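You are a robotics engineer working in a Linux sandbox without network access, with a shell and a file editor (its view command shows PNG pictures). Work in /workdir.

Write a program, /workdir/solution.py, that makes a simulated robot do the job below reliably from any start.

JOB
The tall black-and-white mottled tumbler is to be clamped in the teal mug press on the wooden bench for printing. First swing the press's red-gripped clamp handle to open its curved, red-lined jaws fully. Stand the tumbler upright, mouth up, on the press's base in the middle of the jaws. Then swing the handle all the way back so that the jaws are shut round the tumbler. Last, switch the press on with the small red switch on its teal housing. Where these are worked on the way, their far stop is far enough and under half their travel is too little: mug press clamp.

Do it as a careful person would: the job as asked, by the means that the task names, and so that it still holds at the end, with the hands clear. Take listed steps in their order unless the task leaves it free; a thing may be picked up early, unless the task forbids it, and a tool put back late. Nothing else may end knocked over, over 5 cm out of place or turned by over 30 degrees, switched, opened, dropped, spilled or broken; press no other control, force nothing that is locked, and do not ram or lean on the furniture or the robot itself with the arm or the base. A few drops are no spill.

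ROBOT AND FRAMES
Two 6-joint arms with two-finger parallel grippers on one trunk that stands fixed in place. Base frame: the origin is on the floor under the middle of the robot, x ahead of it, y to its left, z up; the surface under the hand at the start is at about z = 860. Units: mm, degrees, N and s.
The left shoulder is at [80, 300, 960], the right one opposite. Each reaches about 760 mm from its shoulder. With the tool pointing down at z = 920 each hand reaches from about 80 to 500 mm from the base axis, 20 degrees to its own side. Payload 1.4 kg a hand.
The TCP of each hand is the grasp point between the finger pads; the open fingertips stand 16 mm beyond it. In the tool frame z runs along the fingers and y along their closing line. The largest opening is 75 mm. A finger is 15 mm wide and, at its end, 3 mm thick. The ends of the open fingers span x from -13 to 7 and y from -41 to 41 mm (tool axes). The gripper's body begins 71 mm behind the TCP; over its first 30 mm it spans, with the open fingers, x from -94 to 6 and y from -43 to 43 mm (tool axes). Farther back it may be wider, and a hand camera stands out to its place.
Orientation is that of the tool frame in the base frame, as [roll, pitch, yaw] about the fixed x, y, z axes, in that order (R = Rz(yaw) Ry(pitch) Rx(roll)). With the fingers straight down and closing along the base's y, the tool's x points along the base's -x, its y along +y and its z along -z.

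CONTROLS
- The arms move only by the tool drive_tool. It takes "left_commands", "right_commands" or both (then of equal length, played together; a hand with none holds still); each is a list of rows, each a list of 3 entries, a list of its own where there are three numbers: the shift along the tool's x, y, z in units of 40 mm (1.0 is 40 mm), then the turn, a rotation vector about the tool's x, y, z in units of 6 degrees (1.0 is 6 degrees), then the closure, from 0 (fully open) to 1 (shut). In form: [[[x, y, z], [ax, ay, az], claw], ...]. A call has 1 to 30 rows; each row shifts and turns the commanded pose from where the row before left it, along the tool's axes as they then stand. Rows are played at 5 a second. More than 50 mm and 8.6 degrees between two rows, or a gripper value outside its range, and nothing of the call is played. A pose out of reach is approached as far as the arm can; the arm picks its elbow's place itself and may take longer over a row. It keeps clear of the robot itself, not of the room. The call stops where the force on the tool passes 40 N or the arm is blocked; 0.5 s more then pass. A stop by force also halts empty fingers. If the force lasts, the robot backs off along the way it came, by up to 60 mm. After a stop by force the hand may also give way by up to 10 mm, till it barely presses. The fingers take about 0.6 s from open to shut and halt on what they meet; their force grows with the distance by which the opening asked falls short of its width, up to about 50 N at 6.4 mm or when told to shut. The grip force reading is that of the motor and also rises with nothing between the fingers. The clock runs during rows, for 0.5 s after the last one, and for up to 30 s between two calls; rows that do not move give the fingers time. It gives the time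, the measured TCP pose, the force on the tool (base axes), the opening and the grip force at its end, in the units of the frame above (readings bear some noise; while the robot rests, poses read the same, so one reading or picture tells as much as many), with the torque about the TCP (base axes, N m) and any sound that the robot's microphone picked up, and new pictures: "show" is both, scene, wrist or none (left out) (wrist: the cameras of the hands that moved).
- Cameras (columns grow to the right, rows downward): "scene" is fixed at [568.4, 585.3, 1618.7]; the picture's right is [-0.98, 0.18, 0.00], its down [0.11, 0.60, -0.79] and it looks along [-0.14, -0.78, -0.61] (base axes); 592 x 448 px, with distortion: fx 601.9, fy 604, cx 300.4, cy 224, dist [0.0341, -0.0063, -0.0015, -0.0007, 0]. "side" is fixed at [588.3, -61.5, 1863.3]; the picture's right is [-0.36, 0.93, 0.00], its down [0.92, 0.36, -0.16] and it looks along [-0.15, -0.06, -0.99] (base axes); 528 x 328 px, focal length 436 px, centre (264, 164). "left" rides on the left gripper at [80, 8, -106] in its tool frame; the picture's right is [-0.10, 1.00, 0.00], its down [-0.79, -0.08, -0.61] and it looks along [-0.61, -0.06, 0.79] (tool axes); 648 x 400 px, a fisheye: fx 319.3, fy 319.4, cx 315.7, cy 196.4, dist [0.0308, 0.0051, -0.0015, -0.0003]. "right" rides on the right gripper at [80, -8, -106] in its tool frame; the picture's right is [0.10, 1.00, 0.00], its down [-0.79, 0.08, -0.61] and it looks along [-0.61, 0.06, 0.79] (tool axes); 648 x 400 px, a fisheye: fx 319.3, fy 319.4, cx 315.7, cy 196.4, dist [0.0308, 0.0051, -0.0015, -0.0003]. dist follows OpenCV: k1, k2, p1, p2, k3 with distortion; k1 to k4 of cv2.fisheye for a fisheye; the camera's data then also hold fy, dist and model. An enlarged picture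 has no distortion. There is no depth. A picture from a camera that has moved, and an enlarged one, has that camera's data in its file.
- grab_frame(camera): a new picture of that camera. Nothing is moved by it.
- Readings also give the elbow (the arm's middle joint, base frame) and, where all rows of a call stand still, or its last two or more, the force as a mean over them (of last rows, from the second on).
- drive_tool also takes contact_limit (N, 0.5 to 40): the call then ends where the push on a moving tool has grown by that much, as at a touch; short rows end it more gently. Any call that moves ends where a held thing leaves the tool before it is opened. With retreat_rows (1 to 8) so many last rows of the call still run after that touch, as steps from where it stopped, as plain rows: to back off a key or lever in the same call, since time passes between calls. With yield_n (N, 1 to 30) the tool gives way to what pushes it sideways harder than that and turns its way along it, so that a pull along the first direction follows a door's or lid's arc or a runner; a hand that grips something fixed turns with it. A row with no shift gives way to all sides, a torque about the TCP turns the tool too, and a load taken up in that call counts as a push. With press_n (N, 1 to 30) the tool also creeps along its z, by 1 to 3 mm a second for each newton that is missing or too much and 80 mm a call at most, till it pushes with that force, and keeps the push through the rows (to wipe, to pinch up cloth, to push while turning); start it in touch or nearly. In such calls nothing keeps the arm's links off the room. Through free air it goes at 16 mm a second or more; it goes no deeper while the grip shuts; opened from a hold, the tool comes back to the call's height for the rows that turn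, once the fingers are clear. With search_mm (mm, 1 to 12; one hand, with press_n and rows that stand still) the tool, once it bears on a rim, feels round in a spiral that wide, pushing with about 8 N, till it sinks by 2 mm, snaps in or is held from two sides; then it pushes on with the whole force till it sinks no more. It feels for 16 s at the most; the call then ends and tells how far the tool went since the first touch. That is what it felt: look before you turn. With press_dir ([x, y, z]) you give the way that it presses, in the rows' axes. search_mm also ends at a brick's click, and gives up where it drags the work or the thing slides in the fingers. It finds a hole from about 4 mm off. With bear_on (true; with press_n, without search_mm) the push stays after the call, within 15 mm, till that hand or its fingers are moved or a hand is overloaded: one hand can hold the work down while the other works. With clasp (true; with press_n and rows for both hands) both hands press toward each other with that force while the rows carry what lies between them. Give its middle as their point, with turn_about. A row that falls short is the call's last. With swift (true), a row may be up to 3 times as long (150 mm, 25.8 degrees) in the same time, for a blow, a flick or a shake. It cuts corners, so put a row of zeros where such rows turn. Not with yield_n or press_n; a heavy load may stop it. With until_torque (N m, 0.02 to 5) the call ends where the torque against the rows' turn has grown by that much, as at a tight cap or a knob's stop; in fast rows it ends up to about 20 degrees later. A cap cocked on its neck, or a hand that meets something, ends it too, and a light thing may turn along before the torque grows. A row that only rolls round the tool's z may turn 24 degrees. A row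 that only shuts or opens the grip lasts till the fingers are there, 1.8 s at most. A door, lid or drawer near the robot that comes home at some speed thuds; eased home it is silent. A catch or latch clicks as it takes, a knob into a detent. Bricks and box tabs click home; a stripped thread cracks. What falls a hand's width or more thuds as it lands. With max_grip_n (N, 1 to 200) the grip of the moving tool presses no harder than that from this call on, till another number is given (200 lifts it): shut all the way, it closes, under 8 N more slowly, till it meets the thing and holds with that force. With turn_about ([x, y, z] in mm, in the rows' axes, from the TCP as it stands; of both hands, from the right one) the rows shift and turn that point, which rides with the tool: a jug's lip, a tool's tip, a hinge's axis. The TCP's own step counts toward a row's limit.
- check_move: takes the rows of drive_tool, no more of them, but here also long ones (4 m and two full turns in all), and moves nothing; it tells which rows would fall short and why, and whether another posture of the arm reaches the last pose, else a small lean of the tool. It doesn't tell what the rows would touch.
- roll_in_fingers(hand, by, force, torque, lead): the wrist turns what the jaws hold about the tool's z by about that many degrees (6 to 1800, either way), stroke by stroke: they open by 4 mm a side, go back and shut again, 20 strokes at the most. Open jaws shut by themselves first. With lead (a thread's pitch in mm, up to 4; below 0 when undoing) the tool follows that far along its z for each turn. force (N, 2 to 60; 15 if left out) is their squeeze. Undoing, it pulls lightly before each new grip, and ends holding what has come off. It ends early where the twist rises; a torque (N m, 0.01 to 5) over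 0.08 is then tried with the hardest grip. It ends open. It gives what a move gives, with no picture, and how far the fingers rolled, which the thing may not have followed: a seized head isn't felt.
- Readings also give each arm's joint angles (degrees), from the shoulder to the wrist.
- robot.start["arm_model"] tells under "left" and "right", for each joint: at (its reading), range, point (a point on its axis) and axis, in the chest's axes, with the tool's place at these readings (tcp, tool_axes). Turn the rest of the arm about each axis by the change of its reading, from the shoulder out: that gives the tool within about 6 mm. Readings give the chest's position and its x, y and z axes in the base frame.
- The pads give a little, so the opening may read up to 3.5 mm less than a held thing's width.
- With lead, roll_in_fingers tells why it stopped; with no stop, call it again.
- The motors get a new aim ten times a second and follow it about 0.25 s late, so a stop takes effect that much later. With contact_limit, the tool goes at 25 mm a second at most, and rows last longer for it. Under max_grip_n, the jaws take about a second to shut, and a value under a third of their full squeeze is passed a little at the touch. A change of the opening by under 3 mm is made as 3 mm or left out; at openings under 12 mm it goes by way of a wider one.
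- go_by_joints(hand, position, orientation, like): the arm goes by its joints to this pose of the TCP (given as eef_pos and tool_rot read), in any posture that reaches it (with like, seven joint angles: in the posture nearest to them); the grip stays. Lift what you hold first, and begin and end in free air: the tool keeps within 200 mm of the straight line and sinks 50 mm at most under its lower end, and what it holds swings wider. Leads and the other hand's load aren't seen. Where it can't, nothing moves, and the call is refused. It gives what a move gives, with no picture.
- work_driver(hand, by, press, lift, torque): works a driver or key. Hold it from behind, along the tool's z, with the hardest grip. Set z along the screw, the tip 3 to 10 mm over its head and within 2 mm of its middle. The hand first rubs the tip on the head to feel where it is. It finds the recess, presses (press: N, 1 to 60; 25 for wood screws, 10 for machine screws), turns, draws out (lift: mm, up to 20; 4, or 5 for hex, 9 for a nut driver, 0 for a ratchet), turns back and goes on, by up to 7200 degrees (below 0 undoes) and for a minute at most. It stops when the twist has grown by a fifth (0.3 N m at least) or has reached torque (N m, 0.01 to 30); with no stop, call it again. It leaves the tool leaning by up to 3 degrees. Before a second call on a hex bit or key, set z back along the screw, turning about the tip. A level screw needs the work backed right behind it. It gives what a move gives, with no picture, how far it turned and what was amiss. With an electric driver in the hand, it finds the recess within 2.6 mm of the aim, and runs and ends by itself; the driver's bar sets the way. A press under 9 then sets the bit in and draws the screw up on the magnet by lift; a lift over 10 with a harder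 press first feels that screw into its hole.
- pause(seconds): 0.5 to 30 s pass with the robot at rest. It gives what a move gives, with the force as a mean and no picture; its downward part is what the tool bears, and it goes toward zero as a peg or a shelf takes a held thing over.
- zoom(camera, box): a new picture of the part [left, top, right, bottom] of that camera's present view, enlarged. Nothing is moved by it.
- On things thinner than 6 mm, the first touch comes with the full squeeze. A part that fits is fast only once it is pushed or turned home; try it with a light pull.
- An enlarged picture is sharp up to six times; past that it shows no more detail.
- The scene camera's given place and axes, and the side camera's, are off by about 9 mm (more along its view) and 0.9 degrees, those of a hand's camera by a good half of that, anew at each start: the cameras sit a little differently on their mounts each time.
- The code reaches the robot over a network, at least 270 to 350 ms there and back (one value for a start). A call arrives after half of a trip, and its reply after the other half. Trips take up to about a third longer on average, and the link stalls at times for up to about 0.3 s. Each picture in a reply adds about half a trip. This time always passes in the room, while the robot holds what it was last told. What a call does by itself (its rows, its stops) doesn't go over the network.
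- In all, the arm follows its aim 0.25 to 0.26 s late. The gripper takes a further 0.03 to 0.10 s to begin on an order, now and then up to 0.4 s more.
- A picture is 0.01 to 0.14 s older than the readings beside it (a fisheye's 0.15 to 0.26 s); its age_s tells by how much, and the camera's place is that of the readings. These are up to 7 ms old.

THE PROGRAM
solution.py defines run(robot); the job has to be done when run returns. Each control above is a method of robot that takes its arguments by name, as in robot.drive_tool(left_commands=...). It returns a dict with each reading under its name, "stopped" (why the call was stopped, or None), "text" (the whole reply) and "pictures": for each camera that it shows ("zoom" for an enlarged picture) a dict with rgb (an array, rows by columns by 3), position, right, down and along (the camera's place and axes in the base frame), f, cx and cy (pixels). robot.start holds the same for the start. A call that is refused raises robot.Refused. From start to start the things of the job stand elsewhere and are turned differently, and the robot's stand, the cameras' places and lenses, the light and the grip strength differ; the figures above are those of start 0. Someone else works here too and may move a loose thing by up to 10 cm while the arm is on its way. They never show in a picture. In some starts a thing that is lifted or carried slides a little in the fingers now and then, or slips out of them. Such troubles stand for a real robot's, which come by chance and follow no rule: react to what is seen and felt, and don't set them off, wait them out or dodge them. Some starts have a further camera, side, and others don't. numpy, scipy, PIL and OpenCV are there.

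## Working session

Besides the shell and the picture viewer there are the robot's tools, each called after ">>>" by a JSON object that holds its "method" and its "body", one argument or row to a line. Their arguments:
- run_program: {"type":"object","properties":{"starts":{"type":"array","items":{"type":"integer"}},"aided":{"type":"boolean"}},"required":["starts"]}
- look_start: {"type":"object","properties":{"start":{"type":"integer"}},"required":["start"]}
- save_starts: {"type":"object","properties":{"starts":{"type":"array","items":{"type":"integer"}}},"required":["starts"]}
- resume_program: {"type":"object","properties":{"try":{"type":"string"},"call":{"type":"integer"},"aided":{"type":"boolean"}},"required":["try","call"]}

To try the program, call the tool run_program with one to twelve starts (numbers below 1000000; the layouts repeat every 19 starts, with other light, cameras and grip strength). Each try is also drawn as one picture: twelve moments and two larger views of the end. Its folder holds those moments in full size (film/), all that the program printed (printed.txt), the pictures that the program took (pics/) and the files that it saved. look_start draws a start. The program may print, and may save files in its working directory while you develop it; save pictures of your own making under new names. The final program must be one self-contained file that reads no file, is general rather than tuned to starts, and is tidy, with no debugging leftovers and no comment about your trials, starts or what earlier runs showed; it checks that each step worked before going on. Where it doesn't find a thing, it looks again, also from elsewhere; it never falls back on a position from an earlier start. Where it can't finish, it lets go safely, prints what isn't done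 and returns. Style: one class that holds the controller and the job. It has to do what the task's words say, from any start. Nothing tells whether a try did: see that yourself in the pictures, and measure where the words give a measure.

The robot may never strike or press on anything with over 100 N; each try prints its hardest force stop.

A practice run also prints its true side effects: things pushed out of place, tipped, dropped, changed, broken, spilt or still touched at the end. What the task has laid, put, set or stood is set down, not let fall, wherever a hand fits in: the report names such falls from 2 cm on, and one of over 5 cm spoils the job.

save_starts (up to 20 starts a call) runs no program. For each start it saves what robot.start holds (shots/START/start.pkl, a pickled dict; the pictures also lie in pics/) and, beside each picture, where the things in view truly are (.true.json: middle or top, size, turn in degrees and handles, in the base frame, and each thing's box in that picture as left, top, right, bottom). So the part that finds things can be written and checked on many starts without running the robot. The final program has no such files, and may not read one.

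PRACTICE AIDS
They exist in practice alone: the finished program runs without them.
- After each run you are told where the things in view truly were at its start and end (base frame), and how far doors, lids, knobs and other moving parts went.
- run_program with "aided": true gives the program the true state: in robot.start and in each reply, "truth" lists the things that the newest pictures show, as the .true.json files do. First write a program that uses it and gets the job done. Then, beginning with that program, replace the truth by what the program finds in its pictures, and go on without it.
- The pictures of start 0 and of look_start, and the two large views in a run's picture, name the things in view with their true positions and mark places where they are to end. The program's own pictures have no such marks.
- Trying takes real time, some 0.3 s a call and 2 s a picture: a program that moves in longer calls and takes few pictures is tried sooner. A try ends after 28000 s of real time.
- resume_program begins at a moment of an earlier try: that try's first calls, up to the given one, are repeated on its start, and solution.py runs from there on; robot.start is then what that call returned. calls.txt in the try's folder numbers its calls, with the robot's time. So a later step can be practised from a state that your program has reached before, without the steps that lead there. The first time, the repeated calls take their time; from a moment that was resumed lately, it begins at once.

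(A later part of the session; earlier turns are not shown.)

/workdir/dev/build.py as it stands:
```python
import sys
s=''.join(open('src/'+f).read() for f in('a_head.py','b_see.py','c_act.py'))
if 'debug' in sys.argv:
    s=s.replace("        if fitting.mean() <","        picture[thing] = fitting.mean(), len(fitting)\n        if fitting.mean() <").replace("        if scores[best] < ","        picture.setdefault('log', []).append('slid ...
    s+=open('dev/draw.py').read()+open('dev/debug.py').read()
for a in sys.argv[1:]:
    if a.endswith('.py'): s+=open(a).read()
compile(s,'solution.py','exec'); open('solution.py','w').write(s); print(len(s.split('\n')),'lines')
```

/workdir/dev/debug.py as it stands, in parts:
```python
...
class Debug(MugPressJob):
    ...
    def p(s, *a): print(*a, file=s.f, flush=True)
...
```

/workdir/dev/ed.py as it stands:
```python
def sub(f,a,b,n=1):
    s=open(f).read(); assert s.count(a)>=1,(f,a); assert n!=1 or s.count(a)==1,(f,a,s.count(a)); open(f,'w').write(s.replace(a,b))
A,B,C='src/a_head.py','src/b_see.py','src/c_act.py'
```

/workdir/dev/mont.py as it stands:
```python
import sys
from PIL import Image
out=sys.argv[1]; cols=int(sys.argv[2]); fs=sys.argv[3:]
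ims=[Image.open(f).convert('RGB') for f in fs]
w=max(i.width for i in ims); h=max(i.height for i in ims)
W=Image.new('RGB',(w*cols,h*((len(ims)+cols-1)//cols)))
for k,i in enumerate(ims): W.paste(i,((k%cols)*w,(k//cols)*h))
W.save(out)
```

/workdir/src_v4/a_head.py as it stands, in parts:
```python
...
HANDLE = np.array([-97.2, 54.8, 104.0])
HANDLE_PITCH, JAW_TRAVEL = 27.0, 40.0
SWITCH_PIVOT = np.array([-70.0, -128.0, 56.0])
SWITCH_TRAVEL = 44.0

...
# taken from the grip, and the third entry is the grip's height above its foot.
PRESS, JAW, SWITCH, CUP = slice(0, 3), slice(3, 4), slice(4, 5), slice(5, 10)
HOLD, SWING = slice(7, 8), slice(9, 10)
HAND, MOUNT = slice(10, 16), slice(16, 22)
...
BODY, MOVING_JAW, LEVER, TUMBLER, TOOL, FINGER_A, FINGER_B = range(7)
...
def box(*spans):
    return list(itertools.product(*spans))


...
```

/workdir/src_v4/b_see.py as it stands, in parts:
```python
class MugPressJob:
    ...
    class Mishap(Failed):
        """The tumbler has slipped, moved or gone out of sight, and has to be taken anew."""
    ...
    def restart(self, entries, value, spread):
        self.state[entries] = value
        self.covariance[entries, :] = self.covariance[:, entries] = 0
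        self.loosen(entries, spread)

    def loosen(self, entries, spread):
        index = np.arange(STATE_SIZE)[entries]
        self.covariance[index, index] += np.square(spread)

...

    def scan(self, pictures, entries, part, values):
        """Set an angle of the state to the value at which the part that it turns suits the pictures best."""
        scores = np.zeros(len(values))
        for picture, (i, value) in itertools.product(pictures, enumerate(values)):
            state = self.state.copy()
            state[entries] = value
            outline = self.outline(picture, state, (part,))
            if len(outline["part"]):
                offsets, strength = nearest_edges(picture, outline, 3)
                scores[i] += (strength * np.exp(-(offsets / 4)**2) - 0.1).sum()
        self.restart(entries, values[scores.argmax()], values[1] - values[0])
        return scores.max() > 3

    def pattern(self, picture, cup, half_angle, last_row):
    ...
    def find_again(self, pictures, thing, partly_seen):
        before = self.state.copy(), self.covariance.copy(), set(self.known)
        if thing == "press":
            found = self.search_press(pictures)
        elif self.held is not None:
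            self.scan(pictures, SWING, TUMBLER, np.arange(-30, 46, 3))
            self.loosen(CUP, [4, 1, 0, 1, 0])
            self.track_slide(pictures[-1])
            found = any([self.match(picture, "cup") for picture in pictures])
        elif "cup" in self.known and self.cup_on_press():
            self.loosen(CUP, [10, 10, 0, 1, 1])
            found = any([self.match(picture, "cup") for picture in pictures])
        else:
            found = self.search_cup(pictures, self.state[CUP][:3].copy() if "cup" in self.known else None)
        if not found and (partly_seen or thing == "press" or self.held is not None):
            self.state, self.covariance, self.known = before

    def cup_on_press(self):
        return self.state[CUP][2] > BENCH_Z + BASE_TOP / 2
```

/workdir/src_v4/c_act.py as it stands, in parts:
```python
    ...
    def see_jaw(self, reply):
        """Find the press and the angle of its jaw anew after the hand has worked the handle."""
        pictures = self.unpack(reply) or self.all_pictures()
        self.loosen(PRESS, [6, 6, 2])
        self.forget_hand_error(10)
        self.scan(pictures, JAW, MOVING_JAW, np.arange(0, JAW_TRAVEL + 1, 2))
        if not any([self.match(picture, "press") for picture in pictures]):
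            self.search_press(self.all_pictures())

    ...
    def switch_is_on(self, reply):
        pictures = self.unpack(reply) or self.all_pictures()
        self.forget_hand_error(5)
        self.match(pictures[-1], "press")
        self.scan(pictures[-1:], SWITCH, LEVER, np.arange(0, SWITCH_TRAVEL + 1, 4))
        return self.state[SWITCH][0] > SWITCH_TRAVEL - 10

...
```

```bash
cd /workdir && python - <<'EOF'
exec(open('dev/ed.py').read())
sub(B,'''    def scan(self, pictures, entries, part, values):
        """Set an angle of the state to the value at which the part that it turns suits the pictures best."""
        scores = np.zeros(len(values))
''','''    def scan(self, pictures, entries, part, *ranges):
        """Set entries of the state to the values at which the part that they move suits the pictures best."""
        values = box(*ranges)
        scores = np.zeros(len(values))
''')
sub(B,'''        self.restart(entries, values[scores.argmax()], values[1] - values[0])
        return scores.max() > 3
''','''        self.restart(entries, values[scores.argmax()], [r.step for r in ranges])
''')
sub(B,'''            self.scan(pictures, SWING, TUMBLER, np.arange(-30, 46, 3))
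            self.loosen(CUP, [4, 1, 0, 1, 0])
''','''            self.scan(pictures, [DEPTH, SWING], TUMBLER, range(-36, 19, 6), range(-24, 37, 3))
            self.loosen(CUP, [0, 1, 0, 1, 0])
''')
sub(B,'''            self.state, self.covariance, self.known = before
''','''            self.state, self.covariance, self.known = before
            if thing == "cup" and self.held is not None:
                raise self.Mishap("the tumbler has shifted in the fingers")
''')
sub(A,"HOLD, SWING = slice(7, 8), slice(9, 10)","DEPTH, HOLD, SWING = 5, 7, 9")
sub(A,"PRESS, JAW, SWITCH, CUP = slice(0, 3), slice(3, 4), slice(4, 5), slice(5, 10)","PRESS, JAW, SWITCH, CUP = slice(0, 3), 3, 4, slice(5, 10)")
sub(B,'''            state[entries] = value
''','''            state[entries] = value
''')
import re
for f in (B,C):
    s=open(f).read()
    s=re.sub(r'state\[(JAW|SWITCH|HOLD|SWING)\]\[0\]',r'state[\1]',s)
    s=s.replace("self.scan(pictures, JAW, MOVING_JAW, np.arange(0, JAW_TRAVEL + 1, 2))","self.scan(pictures, [JAW], MOVING_JAW, range(0, JAW_TRAVEL + 1, 2))")
    s=s.replace("self.scan(pictures[-1:], SWITCH, LEVER, np.arange(0, SWITCH_TRAVEL + 1, 4))","self.scan(pictures[-1:], [SWITCH], LEVER, range(0, SWITCH_TRAVEL + 1, 4))")
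    open(f,'w').write(s)
sub(A,"27.0, 40.0","27.0, 40"); sub(A,"SWITCH_TRAVEL = 44.0","SWITCH_TRAVEL = 44")
EOF
grep -n "scan(\|JAW\b\|SWITCH\b\|HOLD\b\|SWING" src/*.py | cut -c1-170
cat > dev/x_refind.py <<'EOF'

_fa = Debug.find_again
def _f(s, pictures, thing, partly):
    if s.held is not None and thing == 'cup':
        s.dumps = getattr(s, 'dumps', []) + [dict(state=s.state.copy(), covariance=s.covariance.copy(), readings={k: v for k, v in s.readings.items() if k != 'pictures'}, held=s.held, blotches=s.blotches, known=set(s.known), pics=[{k: v for k, v in p.items() if k != 'smooth'} for p in pictures], T=dict(s.T))]
        pickle.dump(s.dumps, open('refind.pkl', 'wb'))
    return _fa(s, pictures, thing, partly)
Debug.find_again = _f
EOF
sed -i 's/SLIP_P, NUDGE_P = .*/SLIP_P, NUDGE_P = 0.2, 0.05/' dev/x_stress.py
python dev/build.py debug dev/x_refind.py dev/x_stress.py
```

```text
src/a_head.py:29:HOLD_HEIGHT, HIGHEST_HOLD, HOLD_PITCH = 115.0, 160.0, 15.0
src/a_head.py:50:PRESS, JAW, SWITCH, CUP = slice(0, 3), 3, 4, slice(5, 10)
src/a_head.py:51:DEPTH, HOLD, SWING = 5, 7, 9
src/a_head.py:57:BODY, MOVING_JAW, LEVER, TUMBLER, TOOL, FINGER_A, FINGER_B = range(7)
src/a_head.py:58:PARTS = {"press": (BODY, MOVING_JAW, LEVER), "cup": (TUMBLER,), "fingers": (FINGER_A, FINGER_B)}
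src/a_head.py:209:        convex(MOVING_JAW, RED, arc(HANDLE, 9.7, (49.8, 124.8), circle[::2]), step=3.5),
src/a_head.py:210:        convex(MOVING_JAW, STEEL, [(x, y + d, z) for x, y in ((-24, 33), (-92, 53))
src/a_head.py:215:    for part, first, last in ((BODY, -3, -131), (MOVING_JAW, 7, 133)):
src/b_see.py:51:        jaw = body @ pose(HINGE, turn([0, 0, -state[JAW]])) @ pose(-HINGE)
src/b_see.py:52:        lever = body @ pose(SWITCH_PIVOT, turn([0, state[SWITCH] - SWITCH_TRAVEL / 2, 0]))
src/b_see.py:178:    def scan(self, pictures, entries, part, *ranges):
src/b_see.py:207:        possible = (self.state[HOLD] + slides > HOLD_HEIGHT - 15) & (cup[2, 3] - slides > BENCH_Z - 10)
src/b_see.py:210:            self.loosen(HOLD, 8)
src/b_see.py:212:        self.restart(HOLD, self.state[HOLD] + slides[best], 2.5)
src/b_see.py:327:            self.scan(pictures, [DEPTH, SWING], TUMBLER, range(-36, 19, 6), range(-24, 37, 3))
src/c_act.py:110:        body, jaw = frames[BODY], frames[MOVING_JAW]
src/c_act.py:290:        if self.held is not None and (self.state[HOLD] > HIGHEST_HOLD or abs(self.state[SWING]) > 15):
src/c_act.py:413:        return self.state[JAW]
src/c_act.py:420:        self.scan(pictures, [JAW], MOVING_JAW, range(0, JAW_TRAVEL + 1, 2))
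src/c_act.py:459:            self.restart(JAW, self.pushed_angle(), 5)
src/c_act.py:507:        self.scan(pictures[-1:], [SWITCH], LEVER, range(0, SWITCH_TRAVEL + 1, 4))
src/c_act.py:508:        return self.state[SWITCH] > SWITCH_TRAVEL - 10
1325 lines
```

>>> {"method": "run_program", "body": {
  "starts": [127,107,111,123],
  "aided": true
}}

```text
start 127: the program ran to its end; ended at 324 s after 141 calls; force stops 0; side effects: none; picture: runs/021_start127/film.png
truly, at the start (base frame, mm): mug press clamp middle [663.0, -125.0, 928.0], turned to 0.0 degrees (shut 0.0, open 40.0); tall tumbler middle [460.0, -138.0, 965.0], turned 58.0 degrees; mug press cuff top [690.0, -160.0, 882.0], turned -90.0 degrees; mug press power switch middle [610.0, -288.0, 912.0], turned to -0.0 degrees (shut 0.0, open 44.0); jar candle middle [547.0, 412.0, 900.0], turned -12.0 degrees; badge blank middle [490.0, 100.0, 864.0], turned 90.0 degrees; craft paint bottle middle [635.0, 370.0, 907.0], turned -160.0 degrees; badge blank middle [565.0, 100.0, 864.0], turned 90.0 degrees; craft bench column 3 top drawer middle [592.0, 275.0, 706.0], slid to 0.0 (shut 0.0, open 410.0); craft bench column 4 top drawer middle [597.0, -171.0, 727.0], slid to 0.0 (shut 0.0, open 410.0); badge press middle [685.0, 230.0, 922.0], turned -90.0 degrees; badge blank middle [640.0, 100.0, 864.0], turned 90.0 degrees; mug press middle [710.0, -200.0, 935.0], turned -90.0 degrees; twine spool middle [717.0, 389.0, 890.0], turned -154.0 degrees; tag engraver start button middle [614.0, 550.0, 913.0], slid to -0.0 (shut 0.0, open 3.0); pet tag middle [480.0, 660.0, 861.0], turned -90.0 degrees
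truly, at the end (base frame, mm): mug press clamp middle [663.0, -126.0, 928.0], turned to 0.0 degrees (shut 0.0, open 40.0); tall tumbler middle [693.0, -167.0, 987.0], turned 29.0 degrees; mug press cuff top [690.0, -160.0, 882.0], turned -90.0 degrees; mug press power switch middle [610.0, -288.0, 920.0], turned to 44.0 degrees (shut 0.0, open 44.0); jar candle middle [547.0, 412.0, 900.0], turned -12.0 degrees; badge blank middle [490.0, 100.0, 864.0], turned 90.0 degrees; craft paint bottle middle [635.0, 370.0, 907.0], turned -160.0 degrees; badge blank middle [565.0, 100.0, 864.0], turned 90.0 degrees; craft bench column 3 top drawer middle [592.0, 275.0, 706.0], slid to 0.0 (shut 0.0, open 410.0); badge press middle [685.0, 230.0, 922.0], turned -90.0 degrees; badge blank middle [640.0, 100.0, 864.0], turned 90.0 degrees; twine spool middle [717.0, 389.0, 890.0], turned -154.0 degrees; tag engraver start button middle [614.0, 550.0, 913.0], slid to -0.0 (shut 0.0, open 3.0); pet tag middle [480.0, 660.0, 861.0], turned -90.0 degrees; badge press lever middle [741.0, 230.0, 1084.0], turned to -0.0 degrees (shut 0.0, open 65.0); craft bench column 3 second drawer middle [592.0, 275.0, 523.0], slid to 0.0 (shut 0.0, open 410.0)
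truly, parts that move: mug press clamp turns from 0 (shut) to 40 (open) degrees: 0 at the start, 0 to 40 on the way, 0 at the end; mug press power switch turns from 0 (shut) to 44 (open) degrees: -0 at the start, -0 to 44 on the way, 44 at the end; craft bench column 3 top drawer slides from 0 (shut) to 410 (open) mm: 0 at the start, 0 to 0 on the way, 0 at the end; craft bench column 4 top drawer slides from 0 (shut) to 410 (open) mm: 0 at the start, 0 to 0 on the way, 0 at the end; tag engraver start button slides from 0 (shut) to 3 (open) mm: -0 at the start, -0 to -0 on the way, -0 at the end; badge press lever turns from 0 (shut) to 65 (open) degrees: -0 at the start, -0 to -0 on the way, -0 at the end; craft bench column 3 second drawer slides from 0 (shut) to 410 (open) mm: 0 at the start, 0 to 0 on the way, 0 at the end
The tumbler is clamped in the press, and the press is on.
t 323.6 pics 128

start 107: the program ran to its end; ended at 312 s after 121 calls; force stops 0; side effects: none; picture: runs/021_start107/film.png
truly, at the start (base frame, mm): mug press clamp middle [613.0, -125.0, 928.0], turned to 0.0 degrees (shut 0.0, open 40.0); tall tumbler middle [393.0, -64.0, 965.0], turned 149.0 degrees; mug press cuff top [640.0, -160.0, 882.0], turned -90.0 degrees; mug press power switch middle [560.0, -288.0, 912.0], turned to -0.0 degrees (shut 0.0, open 44.0); jar candle middle [497.0, 412.0, 900.0], turned -12.0 degrees; craft paint bottle middle [585.0, 370.0, 907.0], turned -160.0 degrees; badge blank middle [440.0, 100.0, 864.0], turned 90.0 degrees; craft bench column 3 top drawer middle [542.0, 275.0, 706.0], slid to 0.0 (shut 0.0, open 410.0); badge blank middle [515.0, 100.0, 864.0], turned 90.0 degrees; craft bench column 4 top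 drawer middle [547.0, -171.0, 727.0], slid to 0.0 (shut 0.0, open 410.0); badge press middle [635.0, 230.0, 922.0], turned -90.0 degrees; mug press middle [660.0, -200.0, 935.0], turned -90.0 degrees; badge blank middle [590.0, 100.0, 864.0], turned 90.0 degrees; twine spool middle [667.0, 389.0, 890.0], turned -154.0 degrees; tag engraver start button middle [564.0, 550.0, 913.0], slid to -0.0 (shut 0.0, open 3.0); badge press lever middle [691.0, 230.0, 1084.0], turned to -0.0 degrees (shut 0.0, open 65.0)
truly, at the end (base frame, mm): mug press clamp middle [613.0, -126.0, 928.0], turned to 0.0 degrees (shut 0.0, open 40.0); tall tumbler middle [641.0, -165.0, 987.0], turned 130.0 degrees; mug press cuff top [640.0, -160.0, 882.0], turned -90.0 degrees; mug press power switch middle [560.0, -288.0, 920.0], turned to 44.0 degrees (shut 0.0, open 44.0); jar candle middle [497.0, 412.0, 900.0], turned -12.0 degrees; craft paint bottle middle [585.0, 370.0, 907.0], turned -160.0 degrees; badge blank middle [440.0, 100.0, 864.0], turned 90.0 degrees; craft bench column 3 top drawer middle [542.0, 275.0, 706.0], slid to 0.0 (shut 0.0, open 410.0); badge blank middle [515.0, 100.0, 864.0], turned 90.0 degrees; badge press middle [635.0, 230.0, 922.0], turned -90.0 degrees; badge blank middle [590.0, 100.0, 864.0], turned 90.0 degrees; twine spool middle [667.0, 389.0, 890.0], turned -154.0 degrees; tag engraver start button middle [564.0, 550.0, 913.0], slid to -0.0 (shut 0.0, open 3.0); badge press lever middle [691.0, 230.0, 1084.0], turned to -0.0 degrees (shut 0.0, open 65.0); mug press middle [660.0, -200.0, 935.0], turned -90.0 degrees; craft bench column 3 second drawer middle [542.0, 275.0, 523.0], slid to 0.0 (shut 0.0, open 410.0)
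truly, parts that move: mug press clamp turns from 0 (shut) to 40 (open) degrees: 0 at the start, 0 to 40 on the way, 0 at the end; mug press power switch turns from 0 (shut) to 44 (open) degrees: -0 at the start, -0 to 44 on the way, 44 at the end; craft bench column 3 top drawer slides from 0 (shut) to 410 (open) mm: 0 at the start, 0 to 0 on the way, 0 at the end; craft bench column 4 top drawer slides from 0 (shut) to 410 (open) mm: 0 at the start, 0 to 0 on the way, 0 at the end; tag engraver start button slides from 0 (shut) to 3 (open) mm: -0 at the start, -0 to -0 on the way, -0 at the end; badge press lever turns from 0 (shut) to 65 (open) degrees: -0 at the start, -0 to -0 on the way, -0 at the end; craft bench column 3 second drawer slides from 0 (shut) to 410 (open) mm: 0 at the start, 0 to 0 on the way, 0 at the end
The tumbler is clamped in the press, and the press is on.
t 311.4 pics 101

start 111: the program ran to its end; ended at 565 s after 266 calls; force stops 0; side effects: none; picture: runs/021_start111/film.png
truly, at the start (base frame, mm): mug press clamp middle [613.0, -125.0, 928.0], turned to 0.0 degrees (shut 0.0, open 40.0); tall tumbler middle [443.0, -192.0, 965.0], turned -81.0 degrees; mug press cuff top [640.0, -160.0, 882.0], turned -90.0 degrees; mug press power switch middle [560.0, -288.0, 912.0], turned to -0.0 degrees (shut 0.0, open 44.0); jar candle middle [497.0, 412.0, 900.0], turned -12.0 degrees; craft paint bottle middle [585.0, 370.0, 907.0], turned -160.0 degrees; badge blank middle [440.0, 100.0, 864.0], turned 90.0 degrees; badge blank middle [515.0, 100.0, 864.0], turned 90.0 degrees; craft bench column 3 top drawer middle [542.0, 275.0, 706.0], slid to 0.0 (shut 0.0, open 410.0); craft bench column 4 top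 drawer middle [547.0, -171.0, 727.0], slid to 0.0 (shut 0.0, open 410.0); badge press middle [635.0, 230.0, 922.0], turned -90.0 degrees; mug press middle [660.0, -200.0, 935.0], turned -90.0 degrees; badge blank middle [590.0, 100.0, 864.0], turned 90.0 degrees; twine spool middle [667.0, 389.0, 890.0], turned -154.0 degrees; tag engraver start button middle [564.0, 550.0, 913.0], slid to -0.0 (shut 0.0, open 3.0); badge press lever middle [691.0, 230.0, 1084.0], turned to -0.0 degrees (shut 0.0, open 65.0)
truly, at the end (base frame, mm): mug press clamp middle [686.0, -71.0, 928.0], turned to 23.5 degrees (shut 0.0, open 40.0); tall tumbler middle [410.0, 27.0, 965.0], turned -25.0 degrees; mug press cuff top [675.0, -132.0, 882.0], turned -103.0 degrees; mug press power switch middle [570.0, -239.0, 912.0], turned to -0.0 degrees (shut 0.0, open 44.0); jar candle middle [497.0, 412.0, 900.0], turned -12.0 degrees; craft paint bottle middle [585.0, 370.0, 907.0], turned -160.0 degrees; badge blank middle [440.0, 100.0, 864.0], turned 90.0 degrees; badge blank middle [515.0, 100.0, 864.0], turned 90.0 degrees; craft bench column 3 top drawer middle [542.0, 275.0, 706.0], slid to 0.0 (shut 0.0, open 410.0); badge press middle [635.0, 230.0, 922.0], turned -90.0 degrees; badge blank middle [590.0, 100.0, 864.0], turned 90.0 degrees; twine spool middle [667.0, 389.0, 890.0], turned -154.0 degrees; tag engraver start button middle [564.0, 550.0, 913.0], slid to -0.0 (shut 0.0, open 3.0); badge press lever middle [691.0, 230.0, 1084.0], turned to -0.0 degrees (shut 0.0, open 65.0); pet tag middle [430.0, 660.0, 861.0], turned -90.0 degrees; mug press middle [686.0, -175.0, 935.0], turned -103.0 degrees
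truly, parts that move: mug press clamp turns from 0 (shut) to 40 (open) degrees: 0 at the start, 0 to 40 on the way, 23.5 at the end; mug press power switch turns from 0 (shut) to 44 (open) degrees: -0 at the start, -0 to -0 on the way, -0 at the end; craft bench column 3 top drawer slides from 0 (shut) to 410 (open) mm: 0 at the start, 0 to 0 on the way, 0 at the end; craft bench column 4 top drawer slides from 0 (shut) to 410 (open) mm: 0 at the start, 0 to 0 on the way, 0 at the end; tag engraver start button slides from 0 (shut) to 3 (open) mm: -0 at the start, -0 to -0 on the way, -0 at the end; badge press lever turns from 0 (shut) to 65 (open) degrees: -0 at the start, -0 to -0 on the way, -0 at the end
Stopped: the jaws did not open fully. Not done: open the jaws; stand the tumbler in the jaws; shut the jaws; switch the press on; take the hand clear.
t 564.2 pics 224

start 123: the program ran to its end; ended at 278 s after 104 calls; force stops 0; side effects: none; picture: runs/021_start123/film.png
truly, at the start (base frame, mm): mug press clamp middle [663.0, -125.0, 928.0], turned to 0.0 degrees (shut 0.0, open 40.0); tall tumbler middle [440.0, -239.0, 965.0], turned 79.0 degrees; mug press cuff top [690.0, -160.0, 882.0], turned -90.0 degrees; mug press power switch middle [610.0, -288.0, 912.0], turned to -0.0 degrees (shut 0.0, open 44.0); jar candle middle [547.0, 412.0, 900.0], turned -12.0 degrees; badge blank middle [490.0, 100.0, 864.0], turned 90.0 degrees; mug press middle [710.0, -200.0, 935.0], turned -90.0 degrees; craft bench column 4 top drawer middle [597.0, -171.0, 727.0], slid to 0.0 (shut 0.0, open 410.0); craft paint bottle middle [635.0, 370.0, 907.0], turned -160.0 degrees; badge blank middle [565.0, 100.0, 864.0], turned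 90.0 degrees; craft bench column 3 top drawer middle [592.0, 275.0, 706.0], slid to 0.0 (shut 0.0, open 410.0); badge press middle [685.0, 230.0, 922.0], turned -90.0 degrees; badge blank middle [640.0, 100.0, 864.0], turned 90.0 degrees; tag engraver start button middle [614.0, 550.0, 913.0], slid to -0.0 (shut 0.0, open 3.0); twine spool middle [717.0, 389.0, 890.0], turned -154.0 degrees; craft bench column 4 second drawer middle [597.0, -171.0, 580.0], slid to 0.0 (shut 0.0, open 410.0)
truly, at the end (base frame, mm): mug press clamp middle [663.0, -126.0, 928.0], turned to 0.0 degrees (shut 0.0, open 40.0); tall tumbler middle [691.0, -165.0, 987.0], turned 89.0 degrees; mug press cuff top [690.0, -160.0, 882.0], turned -90.0 degrees; mug press power switch middle [610.0, -288.0, 920.0], turned to 44.0 degrees (shut 0.0, open 44.0); jar candle middle [547.0, 412.0, 900.0], turned -12.0 degrees; badge blank middle [490.0, 100.0, 864.0], turned 90.0 degrees; craft paint bottle middle [635.0, 370.0, 907.0], turned -160.0 degrees; badge blank middle [565.0, 100.0, 864.0], turned 90.0 degrees; craft bench column 3 top drawer middle [592.0, 275.0, 706.0], slid to 0.0 (shut 0.0, open 410.0); badge press middle [685.0, 230.0, 922.0], turned -90.0 degrees; badge blank middle [640.0, 100.0, 864.0], turned 90.0 degrees; tag engraver start button middle [614.0, 550.0, 913.0], slid to -0.0 (shut 0.0, open 3.0); twine spool middle [717.0, 389.0, 890.0], turned -154.0 degrees; pet tag middle [480.0, 660.0, 861.0], turned -90.0 degrees; badge press lever middle [741.0, 230.0, 1084.0], turned to -0.0 degrees (shut 0.0, open 65.0); craft bench column 3 second drawer middle [592.0, 275.0, 523.0], slid to 0.0 (shut 0.0, open 410.0)
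truly, parts that move: mug press clamp turns from 0 (shut) to 40 (open) degrees: 0 at the start, 0 to 40 on the way, 0 at the end; mug press power switch turns from 0 (shut) to 44 (open) degrees: -0 at the start, -0 to 44 on the way, 44 at the end; craft bench column 4 top drawer slides from 0 (shut) to 410 (open) mm: 0 at the start, 0 to 0 on the way, 0 at the end; craft bench column 3 top drawer slides from 0 (shut) to 410 (open) mm: 0 at the start, 0 to 0 on the way, 0 at the end; tag engraver start button slides from 0 (shut) to 3 (open) mm: -0 at the start, -0 to -0 on the way, -0 at the end; craft bench column 4 second drawer slides from 0 (shut) to 410 (open) mm: 0 at the start, 0 to 0 on the way, 0 at the end; badge press lever turns from 0 (shut) to 65 (open) degrees: -0 at the start, -0 to -0 on the way, -0 at the end; craft bench column 3 second drawer slides from 0 (shut) to 410 (open) mm: 0 at the start, 0 to 0 on the way, 0 at the end
The tumbler is clamped in the press, and the press is on.
t 277.7 pics 94
```

```bash
cd /workdir && cat > dev/t2.sh <<'EOF'
#!/bin/bash
# t2.sh RUN from to : compact trace without cup detail
sed -E 's/ H \[[^]]*\]//; s/ +/ /g; s/\/_d//; s/ ?c:[+?-][0-9.]+\/[0-9]+//g; s/ cup \[[^]]*\] \[[^]]*\] inhand \[[^]]*\]//; s/ TRUE cup \[[^]]*\] tilt [^ ]+ foot [^ ]+/ TRUE/; s/ lead \[[^]]*\]//; s/open_clam\///' runs/$1*/trace.txt | sed -n "${2:-1},${3:-9999}p" | cut -c1-220
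EOF
chmod +x dev/t2.sh; n=$(grep -n "free_catc/reach_for" runs/021_start111/trace.txt | head -1 | cut -d: -f1); echo $n; dev/t2.sh 021_start111 $n $((n+75))
```

```text
174
249.6 free_catc/reach_for/grip 0 [367.3 -26.3 933.7 43.4 16.3] F [ 1.7 2.5 -1.7] o 56.0 g 0.1 
 route 10 gap 33 31 31 top 995 [ 522. -150.5 992.6 57.7 27. ]
253.0 pen_clam/free_catc/reach_for/travel 6 [ 429.5 -132.4 969.2 55.3 28.9] F [-4.9 0.5 -0.9] o 56.0 g 0.0 
 113sc[p:+0.88/296] 114ri[p:+0.74/185] P [ 648.3 -158.6 -0.4 0. -0. ] TRUE press [640.0, -160.0] 0.0 jaw 0.0 sw -0.0
 route 5 gap 64 31 31 top 993 [ 521.4 -150.6 992.6 57.6 27. ]
257.3 pen_clam/free_catc/reach_for/travel 5 [ 526.4 -138.2 981.1 58. 29.1] F [-6.9 -0. -1.6] o 56.0 g 0.1 
 115sc[p:+0.87/261] 116ri[p:+0.73/185] P [ 648.1 -158.3 -0.3 0. -0. ] TRUE press [640.0, -160.0] 0.0 jaw 0.0 sw -0.0
260.0 free_catc/reach_for/servo 3 [ 542. -109.8 958.6 58. 29.6] F [-6.1 -1.3 0.1] o 56.0 g 0.1 
 117ri[p:+0.75/160] P [ 648.1 -158.4 -0.3 0. -0. ] TRUE press [640.0, -160.0] 0.0 jaw 0.0 sw -0.0
262.0 free_catc/reach_for/servo 2 [ 547.7 -110.3 962.1 57.7 28.5] F [ 4.7 1. -0.2] o 56.0 g 0.1 
 118ri[p:+0.74/163] P [ 648.1 -158.6 -0.4 0. -0. ] TRUE press [640.0, -160.0] 0.0 jaw 0.0 sw -0.0
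264.0 free_catc/reach_for/servo 2 [ 550.4 -113.7 964.3 57.7 27.7] F [6.5 1.1 0.2] o 56.0 g 0.1 
 119ri[p:+0.77/157] P [ 648.1 -158.7 -0.4 0. -0. ] TRUE press [640.0, -160.0] 0.0 jaw 0.0 sw -0.0
266.4 free_catc/reach_for/servo 4 [574.9 -71.3 945. 58.1 27.5] F [-6. -1.7 -0.2] o 56.0 g 0.1 
 120ri[p:+0.77/108] P [ 648.1 -158.5 -0.4 0. -0. ] TRUE press [640.0, -160.0] 0.0 jaw 0.0 sw -0.0
268.4 free_catc/reach_for/servo 2 [579.5 -76.5 949.2 57.8 26.6] F [4.2 1.2 0.4] o 56.0 g 0.0 
 121ri[p:+0.67/118] P [ 648.2 -158.7 -0.4 0. -0. ] TRUE press [640.0, -160.0] 0.0 jaw 0.0 sw -0.0
270.4 free_catc/reach_for/servo 2 [580.3 -75.7 948.3 57.7 26.2] F [ 4.5 1.4 -0.3] o 56.0 g 0.1 
 122ri[p:+0.81/117] P [ 648.2 -158.7 -0.4 0. -0. ] TRUE press [640.0, -160.0] 0.0 jaw 0.0 sw -0.0
272.2 free_catc 3 [591.4 -71.2 949.3 56.6 26. ] F [-6.7 -3.1 -0.2] o 56.1 g 0.5 
274.6 free_catc/grip_hand/grip 0 [592.7 -72.8 949.5 55.6 25.8] F [ 0.2 -2.5 0.8] o 50.8 g 52.9 
276.1 free_catc/leave_han/relax 1 [591.3 -70.9 948.2 56.7 27. ] F [-19.2 -6.5 2.6] o 49.4 g 44.2 
278.3 free_catc/leave_han/grip 0 [595.6 -71.1 948.6 56.3 26.8] F [-13.1 -4.6 2.9] o 56.4 g 0.1 
281.1 free_catc/leave_han 8 [ 554.7 -148.3 1004.2 55.9 28.2] F [3.9 0.7 0.4] o 56.4 g 0.1 
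 123sc[p:+0.89/238] 124ri[p:+0.80/184] P [ 647.8 -158.6 -0.4 -0.2 -0. ] TRUE press [640.0, -160.0] 0.0 jaw 0.0 sw -0.0
284.6 free_catc/reach_for/grip 0 [ 555.4 -148.5 1003.8 55. 28.2] F [3.5 0.2 0.1] o 56.4 g 0.1 
 route 3 gap 42 31 31 top 1012 [ 520.8 -151.1 992.6 57.7 27. ]
287.5 pen_clam/free_catc/reach_for/travel 3 [ 534.4 -146.2 986.5 58.1 27.2] F [ 5.1 -0.3 1. ] o 56.4 g 0.0 
 125sc[p:+0.87/256] 126ri[p:+0.76/183] P [ 647.6 -158.6 -0.3 -0.1 -0. ] TRUE press [640.0, -160.0] 0.0 jaw 0.0 sw -0.0
290.4 free_catc/reach_for/servo 4 [ 552.3 -115.8 970.5 58.1 27.1] F [-1.4 -0.7 1.8] o 56.4 g 0.0 
 127ri[p:+0.78/171] P [ 647.6 -158.7 -0.3 -0.1 -0. ] TRUE press [640.0, -160.0] 0.0 jaw 0.0 sw -0.0
292.5 free_catc/reach_for/servo 2 [ 554.9 -118.7 968.5 57.7 26.8] F [6.4 1. 0.5] o 56.4 g 0.2 
 128ri[p:+0.69/159] P [ 647.7 -158.9 -0.3 -0.1 -0. ] TRUE press [640.0, -160.0] 0.0 jaw 0.0 sw -0.0
294.5 free_catc/reach_for/servo 2 [ 548.8 -120.2 963.4 57.4 28.2] F [ 5.6 0.9 -0.1] o 56.4 g 0.0 
 129ri[p:+0.83/162] P [ 647.7 -158.9 -0.3 -0.1 -0. ] TRUE press [640.0, -160.0] 0.0 jaw 0.0 sw -0.0
297.2 free_catc/reach_for/servo 5 [578.9 -78. 946.9 57.8 27. ] F [-6.9 -2. -0. ] o 56.4 g 0.1 
 130ri[p:+0.80/119] P [ 647.6 -158.8 -0.3 -0.1 -0. ] TRUE press [640.0, -160.0] 0.0 jaw 0.0 sw -0.0
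299.2 free_catc/reach_for/servo 2 [581.6 -77.2 948.4 57.6 26.1] F [ 4. 0.3 -0.4] o 56.4 g 0.1 
 131ri[p:+0.80/118] P [ 647.6 -158.8 -0.3 -0.1 -0. ] TRUE press [640.0, -160.0] 0.0 jaw 0.0 sw -0.0
301.2 free_catc/reach_for/servo 2 [574.7 -79.8 942.5 57.9 27.9] F [5. 0.6 0.2] o 56.4 g 0.0 
 132ri[p:+0.81/127] P [ 647.7 -158.8 -0.3 -0.1 -0. ] TRUE press [640.0, -160.0] 0.0 jaw 0.0 sw -0.0
303.1 free_catc 3 [589.5 -73.6 946.4 56.9 26.3] F [ 6. -0.8 1.2] o 56.6 g 0.0 
305.6 free_catc/grip_hand/grip 0 [591.8 -75.3 945.9 55.3 26.2] F [ 3.9 -1.8 0.8] o 50.7 g 53.4 
307.0 free_catc/leave_han/relax 1 [589.6 -73.4 944.2 56.2 27.9] F [-19.4 -7. 2.2] o 49.6 g 46.3 
309.4 free_catc/leave_han/grip 0 [587.1 -75.2 944.8 56.7 27.8] F [-0.1 -0.3 -0.1] o 56.4 g 0.1 
312.2 free_catc/leave_han 8 [ 558.7 -158.4 1000.9 57.9 29.3] F [ 0.2 0.1 -2.6] o 56.4 g 0.0 
 133sc[p:+0.89/233] 134ri[p:+0.71/176] P [ 647. -159. -0.3 -0.3 -0. ] TRUE press [639.0, -161.0] 0.0 jaw 0.0 sw -0.0
315.4 free_catc/reach_for/grip 0 [ 560.4 -159.2 997.7 58.2 29.4] F [ 0.2 0.2 -1.7] o 56.4 g 0.1 
 route 3 gap 35 31 31 top 1008 [ 519.9 -151.9 992.6 57.9 27. ]
318.2 pen_clam/free_catc/reach_for/travel 3 [ 542.6 -152.9 989.5 59.1 28.1] F [ 8.1 -1.5 1.1] o 56.4 g 0.1 
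 135sc[p:+0.88/244] 136ri[p:+0.60/168] P [ 647. -159. -0.3 -0.3 -0. ] TRUE press [639.0, -161.0] 0.0 jaw 0.0 sw -0.0
321.0 free_catc/reach_for/servo 4 [ 561.1 -139.3 989.8 57.9 26.8] F [ 2.3 -8.4 5.9] o 56.4 g 0.0 
 137ri[p:+0.73/171] P [ 647. -158.9 -0.3 -0.2 -0. ] TRUE press [639.0, -161.0] 0.0 jaw 0.5 sw -0.0
323.4 free_catc/reach_for/servo 4 [ 561.1 -139.7 991.3 57.1 26.9] F [ 0.9 -9.9 6.7] o 56.3 g 0.0 
 138ri[p:+0.69/176] P [ 646.9 -158.9 -0.3 -0.2 -0. ] TRUE press [639.0, -161.0] 0.0 jaw 0.6 sw -0.0
325.8 free_catc/reach_for/servo 4 [ 561.2 -139.6 991.7 57. 27.1] F [ 0.6 -11.1 7.6] o 56.4 g 0.0 
 139ri[p:+0.80/176] P [ 646.9 -158.9 -0.3 -0.1 -0. ] TRUE press [639.0, -161.0] 0.0 jaw 0.7 sw -0.0
329.0 free_catc/reach_for/servo 8 [574.3 -64.9 953.4 60.1 27.9] F [1.1 0.2 1.6] o 56.4 g 0.1 
 140ri[p:-0.14/91] 141sc[p:+0.86/159] 142ri[p:-0.13/91] P [ 646.9 -158.9 -0.3 -0.1 -0. ] TRUE press [639.0, -161.0] 0.0 jaw 17.5 sw -0.0
332.6 free_catc/reach_for/servo 3 [583.6 -83.7 944.3 57.9 28.3] F [8.2 1.9 0. ] o 56.4 g 0.0 
 143ri[p:-0.33/125] 144sc[p:+0.81/156] 145ri[p:-0.33/125] P [ 647. -158.9 -0.3 -0.1 -0. ] TRUE press [639.0, -161.0] 0.0 jaw 17.5 sw -0.0
336.2 free_catc/reach_for/servo 3 [579.1 -70.6 942. 59.7 28.7] F [ 6.5 0.6 -0.4] o 56.4 g 0.1 
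 146ri[p:-0.33/89] 147sc[p:+0.79/155] 148ri[p:-0.31/91] P [ 647. -158.8 -0.3 -0.1 -0. ] TRUE press [639.0, -161.0] 0.0 jaw 18.0 sw -0.0
340.0 free_catc 6 [585.5 -59.1 939.1 59.9 28.2] F [ 5.7 1.5 -0.3] o 56.4 g 0.1 
342.6 free_catc/grip_hand/grip 0 [586. -54.8 938.5 60.7 28. ] F [ 3.2 1.2 -0.1] o 18.1 g 54.0 
345.3 free_catc/strain 6 [606.5 -30.3 938. 64.5 27. ] F [-7.8 -2.9 1.3] o 17.8 g 53.7 
 149sc[p:+0.89/123] P [ 646.3 -159.1 -0.2 19.8 -0. ] TRUE press [639.0, -161.0] 0.0 jaw 30.0 sw -0.0
348.6 free_catc 5 [628.5 -20.6 934.4 43. 30.8] F [-8.5 -4.8 0.1] o 17.4 g 54.0 
350.0 free_catc/leave_han/relax 1 [638. -18.7 933.7 45.5 35.2] F [-5.7 -1.8 3. ] o 17.5 g 54.5 
352.5 free_catc/leave_han/grip 0 [641.9 -15. 934.4 44.5 33.2] F [0. 0.4 2.5] o 56.6 g 0.1 
353.6 free_catc/leave_han 8 [648.3 -15.6 936.2 46. 34.8] F [ 5.5 1.7 -0.5] o 56.6 g 0.1 
 150sc[p:+0.77/110] 151ri[p:-0.23/81] P [ 646.4 -159. -0.2 32. -0. ] TRUE press [639.0, -161.0] 0.0 jaw 40.0 sw -0.0
356.7 swing_han/reach_for/grip 0 [647.6 -15.8 927.3 45.8 35.7] F [8.3 3.3 0.1] o 56.6 g 0.0 
 route 13 gap -12 -12 32 top 1070 [557. -65.2 993.5 31.8 27. ]
358.7 pen_clam/swing_han/reach_for/travel 6 [655.2 -11.6 957.3 46.7 32. ] F [-5.1 -2.2 2.3] o 56.6 g 0.1 
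 152sc[p:+0.84/104] 153ri[p:-0.24/76] P [ 646.3 -158.9 -0.2 32. -0. ] TRUE press [639.0, -161.0] 0.0 jaw 40.0 sw -0.0
```

```bash
cd /workdir && sed -E 's/ +/ /g; s/\/_d//; s/open_clam\///' runs/021_start111/trace.txt | awk 'NR>=150 && NR<=232' | grep lead | cut -c1-150 | sed -n '1,200p' | sed 's/free_catc\///; s/ o .*//' ; grep -o "H \[[^]]*\]" runs/021_start111/trace.txt | sed -n '55,80p' | tr -s ' ' | tr '\n' ' '; tail -1 runs/021_start111/trace.txt
```

```text
215.3 park_cup/pick_cup/servo 2 [393.6 -14.9 960.6 41.2 16.9] lead [ 1.6 -5.3 3.3 1.2 1.8 -0. ] F [ 2.3 3. -2.1]
217.3 park_cup/pick_cup/servo 2 [387.9 -8.9 958.4 41.6 17.3] lead [ 1.9 -5.5 3.3 1.9 2.2 0.3] F [ 3.8 2.2 -1.2]
219.3 park_cup/pick_cup/servo 2 [388.2 -8.3 960. 41.4 16.9] lead [ 1.8 -5.4 3.2 1.3 1.8 -0. ] F [ 2.8 1.5 -1.8]
221.7 park_cup/pick_cup/servo 4 [414. 19.1 960.8 42.2 17.5] lead [ 1.6 -3.4 2.3 0.7 1.3 0.2] F [-3. -2.9 0.6]
223.8 park_cup/pick_cup/servo 2 [420.9 13.2 962.1 41. 16.8] lead [ 1.3 -4.4 3.1 0.5 2. 0. ] F [ 1.6 2.3 -0.7]
226.6 park_cup/pick_cup/relax 1 [432.5 17. 954.7 41.6 17.3] lead [ 1. -3.1 2.5 -0. 1.2 0. ] F [-5.7 -2.6 0.7]
228.9 park_cup/pick_cup/grip 0 [432.9 18. 954.8 41.8 17.3] lead [ 1. -3.3 2.7 -0.1 1.5 -0.1] F [-3.4 -2.3 1.2]
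230.6 park_cup/carry/servo 2 [443.5 18.2 966.7 41.6 17.6] lead [ 1.2 -5. 2.1 -1.8 1.6 -0.1] F [-2.1 -0.8 -4.6]
234.8 park_cup/carry 6 [410.5 27.7 958. 43.2 18. ] lead [ 1.8 -5.5 3.1 -2.7 2.1 0.2] F [ 4.8 2.9 -3.6]
237.9 park_cup/set_down 5 [414.8 31.9 952.8 43.4 14.9] lead [ 1.7 -3.5 3.7 -1.4 1.9 -0.1] F [ 0.4 -0.6 2.9]
239.4 park_cup/set_down/relax 1 [429.3 37.6 952. 43.6 14.3] lead [ 1. -3. 3. 0.6 1.3 -0. ] F [-4.9 -3. 1.5]
241.8 park_cup/set_down/grip 0 [429.3 37.5 951.5 43.7 14.4] lead [ 1.1 -3. 3.1 0.5 1.5 0.1] F [-4.3 -2.2 1.5]
244.3 park_cup/set_down 6 [407.5 16.6 941. 44.3 14.9] lead [ 1.9 -4.7 3.8 -0.2 2.1 -0.2] F [ 4.8 1.6 -1.5]
246.3 pen_clam/park_cup/set_down/back_off 4 [367. -27.7 930.6 44. 16.1] lead [ 1.6 -4.9 3. 1.4 1.5 -0.1] F [ 2.1 2.6 -0.5]
249.6 reach_for/grip 0 [367.3 -26.3 933.7 43.4 16.3] lead [ 1.7 -4.8 3. 1.3 1.8 -0. ] F [ 1.7 2.5 -1.7]
253.0 pen_clam/reach_for/travel 6 [ 429.5 -132.4 969.2 55.3 28.9] lead [-0.3 -4. 2.5 1.2 -0.7 -0.4] F [-4.9 0.5 -0.9]
257.3 pen_clam/reach_for/travel 5 [ 526.4 -138.2 981.1 58. 29.1] lead [-0.1 -3.9 3.9 -0.1 -0.6 -0.3] F [-6.9 -0. -1.6]
260.0 reach_for/servo 3 [ 542. -109.8 958.6 58. 29.6] lead [ 0.2 -4.1 4.6 -1.6 0.5 0.3] F [-6.1 -1.3 0.1]
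262.0 reach_for/servo 2 [ 547.7 -110.3 962.1 57.7 28.5] lead [-0.3 -5.4 5.1 -1.1 -0.2 -0.1] F [ 4.7 1. -0.2]
264.0 reach_for/servo 2 [ 550.4 -113.7 964.3 57.7 27.7] lead [-0.3 -5.3 4.9 -0.9 -0.2 -0.4] F [6.5 1.1 0.2]
266.4 reach_for/servo 4 [574.9 -71.3 945. 58.1 27.5] lead [ 0.3 -4. 4.8 -1.8 0.9 0.2] F [-6. -1.7 -0.2]
268.4 reach_for/servo 2 [579.5 -76.5 949.2 57.8 26.6] lead [-0.2 -4.9 6.1 -2. -0.1 0. ] F [4.2 1.2 0.4]
270.4 reach_for/servo 2 [580.3 -75.7 948.3 57.7 26.2] lead [-0.2 -5.1 5.8 -1.4 0.1 -0.1] F [ 4.5 1.4 -0.3]
272.2 free_catc 3 [591.4 -71.2 949.3 56.6 26. ] lead [ 1. -4.1 6. -1.6 0.1 0.2] F [-6.7 -3.1 -0.2]
274.6 grip_hand/grip 0 [592.7 -72.8 949.5 55.6 25.8] lead [ 1.2 -4.1 6. -1.2 -0.2 -1.2] F [ 0.2 -2.5 0.8]
276.1 leave_han/relax 1 [591.3 -70.9 948.2 56.7 27. ] lead [ 0.6 -2.4 4.9 -5.6 3. -1.5] F [-19.2 -6.5 2.6]
278.3 leave_han/grip 0 [595.6 -71.1 948.6 56.3 26.8] lead [ 0.5 -2.7 5.2 -4.9 2.1 -1.2] F [-13.1 -4.6 2.9]
281.1 leave_han 8 [ 554.7 -148.3 1004.2 55.9 28.2] lead [-0.5 -5.5 5.5 -0.4 -0.4 -0.5] F [3.9 0.7 0.4]
284.6 reach_for/grip 0 [ 555.4 -148.5 1003.8 55. 28.2] lead [-0.5 -5.5 5.5 -0.4 -0.4 -0.5] F [3.5 0.2 0.1]
287.5 pen_clam/reach_for/travel 3 [ 534.4 -146.2 986.5 58.1 27.2] lead [-0. -5.1 4.9 -0.9 0.5 0.3] F [ 5.1 -0.3 1. ]
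290.4 reach_for/servo 4 [ 552.3 -115.8 970.5 58.1 27.1] lead [ 0.1 -3.9 5.3 -1.7 0.6 0.3] F [-1.4 -0.7 1.8]
292.5 reach_for/servo 2 [ 554.9 -118.7 968.5 57.7 26.8] lead [-0.3 -5.3 5.3 -1.1 0.3 0.2] F [6.4 1. 0.5]
294.5 reach_for/servo 2 [ 548.8 -120.2 963.4 57.4 28.2] lead [-0.3 -5.3 5.2 -0.2 0.1 -0. ] F [ 5.6 0.9 -0.1]
297.2 reach_for/servo 5 [578.9 -78. 946.9 57.8 27. ] lead [ 0.3 -4.3 5.5 -2.4 0.8 0.2] F [-6.9 -2. -0. ]
299.2 reach_for/servo 2 [581.6 -77.2 948.4 57.6 26.1] lead [ 0.2 -5.2 5.9 -1.3 -0.2 -0.3] F [ 4. 0.3 -0.4]
301.2 reach_for/servo 2 [574.7 -79.8 942.5 57.9 27.9] lead [ 0.3 -5.3 6.2 -1.6 0.1 0.1] F [5. 0.6 0.2]
303.1 free_catc 3 [589.5 -73.6 946.4 56.9 26.3] lead [ 0.9 -4.3 6. -2. 0.3 0.3] F [ 6. -0.8 1.2]
305.6 grip_hand/grip 0 [591.8 -75.3 945.9 55.3 26.2] lead [ 1.1 -4.5 6. -1.4 -0.4 -1.6] F [ 3.9 -1.8 0.8]
307.0 leave_han/relax 1 [589.6 -73.4 944.2 56.2 27.9] lead [ 0.5 -2.6 5.4 -6.6 2.8 -1.4] F [-19.4 -7. 2.2]
309.4 leave_han/grip 0 [587.1 -75.2 944.8 56.7 27.8] lead [ 0.9 -2.4 5.2 -7. 3.9 -1.4] F [-0.1 -0.3 -0.1]
312.2 leave_han 8 [ 558.7 -158.4 1000.9 57.9 29.3] lead [ 1. -12.6 16.8 -11.6 4. 0.6] F [ 0.2 0.1 -2.6]
315.4 reach_for/grip 0 [ 560.4 -159.2 997.7 58.2 29.4] lead [ 1. -12.6 16.9 -11.7 4. 0.6] F [ 0.2 0.2 -1.7]
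318.2 pen_clam/reach_for/travel 3 [ 542.6 -152.9 989.5 59.1 28.1] lead [ 1.4 -10.6 14.6 -10.5 4.1 0.3] F [ 8.1 -1.5 1.1]
321.0 reach_for/servo 4 [ 561.1 -139.3 989.8 57.9 26.8] lead [ 3.8 -7.8 14.6 -11.8 5.4 -0. ] F [ 2.3 -8.4 5.9]
323.4 reach_for/servo 4 [ 561.1 -139.7 991.3 57.1 26.9] lead [ 4.2 -7.2 14. -11.8 5.1 -0.5] F [ 0.9 -9.9 6.7]
325.8 reach_for/servo 4 [ 561.2 -139.6 991.7 57. 27.1] lead [ 4.7 -7. 13.8 -11.8 5.2 -0.5] F [ 0.6 -11.1 7.6]
329.0 reach_for/servo 8 [574.3 -64.9 953.4 60.1 27.9] lead [ 1.3 -6.6 12.5 -9.5 4.8 -1. ] F [1.1 0.2 1.6]
H [-3.8 5.6 17.8 0.5 -5.3 0. ] H [-3.5 5.7 17.6 0.3 -5.1 -0.1] H [-3.8 6.7 17.9 0.3 -5.2 0.1] H [-3.5 6.2 17.8 0.4 -5.1 -0.1] H [-3.4 6. 17.8 0.3 -5.1 -0.2] H [-3.6 5.7 17.4 0.3 -5.1 -0.1] H [-3.9 6.7 17.6 0.4 -5.2 0.4] H [-4. 6.4 17.4 0.2 -4.9 0.6] H [-3.7 6. 16.7 0.1 -4.9 0.6] H [-4.4 4.8 16.8 0.5 -5.9 1.1] H [-3.6 6.3 18.5 0.5 -5.1 0.1] H [ 2.4 5.1 13. -1. -6. 0.2] H [ 4.2 3. 10.7 -1.3 -6. 0.2] H [ 4.2 3.4 11.4 -1.2 -5.9 0.3] H [ 3.3 4.7 11.5 -1. -5.8 0.6] H [ 3.2 5. 11.4 -1.1 -5.8 0.6] H [ 3.4 4.2 12.2 -1. -5.9 0.1] H [ 2.8 5.3 12.4 -0.8 -5.8 0.2] H [ 2.5 5.6 12.3 -0.8 -5.9 0.2] H [ 3. 4.6 10.1 -1.5 -6.3 -0.7] H [ 3.5 2.3 10.5 -1.5 -5.9 -0.3] H [ 3.7 3.3 11.8 -1.2 -5.9 0.2] H [ 2.5 4.5 12.3 -1.1 -5.8 0.5] H [ 2.9 4.7 11.7 -1.3 -5.8 0.6] H [ 3.3 3.7 12.5 -1.1 -5.9 0.1] H [ 3.2 3.6 12.4 -0.9 -5.9 0. ]        223sc[p:+0.88/337 c:+0.86/116] 224ri[p:+0.70/355 c:+0.88/95] P [ 683.2 -132.4  -13.    23.5   -0. ] cup [418.4  28.4 859.9] [0.  0.1] inhand [ -5.4 338.2 115.5] H [ 0.2  1.5 14.1 -2.6 -4.3  0.7]  TRUE cup [410.0, 27.0] tilt 0 foot 860.0 press [675.0, -132.0] -13.0 jaw 23.5 sw -0.0
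```

```bash
cd /workdir && python dev/mont.py /tmp/m.png 2 runs/021_start111/v122_right.png runs/021_start111/v132_right.png runs/021_start111/v139_right.png $(ls runs/021_start107/v0*_right.png | sed -n 14p); head -c 600 runs/021_start111/calls.txt; grep -n "free_catc/grip_hand" runs/021_start107/trace.txt | cut -c1-200
```

```text
1 0.9 s grab_frame
2 1.4 s grab_frame
3 4.5 s drive_tool
4 8.2 s drive_tool
5 9.1 s grab_frame
6 9.6 s grab_frame
7 14.6 s drive_tool
8 15.6 s grab_frame
9 16.1 s grab_frame
10 20.9 s drive_tool
11 21.9 s grab_frame
12 22.4 s grab_frame
13 25.4 s drive_tool
14 28.1 s drive_tool
15 29.6 s drive_tool
16 31.9 s drive_tool
17 33.6 s drive_tool
18 34.6 s grab_frame
19 35.2 s grab_frame
20 38.8 s drive_tool
21 41.9 s drive_tool
22 44.4 s drive_tool
23 46.7 s drive_tool
24 48.8 s drive_tool
25 50.9 s drive_tool
26 53.7 s drive_tool
27 55.8 s drive_tool
28 57.8 s drive_tool
29 59.9 s drive_tool
30 62.44: 78.9 open_clam/free_catc/grip_hand/grip/_d 0 [567.  -69.6 944.5  57.3  27.1] lead [ 0.3  0.8 -0.5 -0.3  0.4 -0.2] F [-5.9 -2.8  0.3] o 13.9 g 52.8 
```

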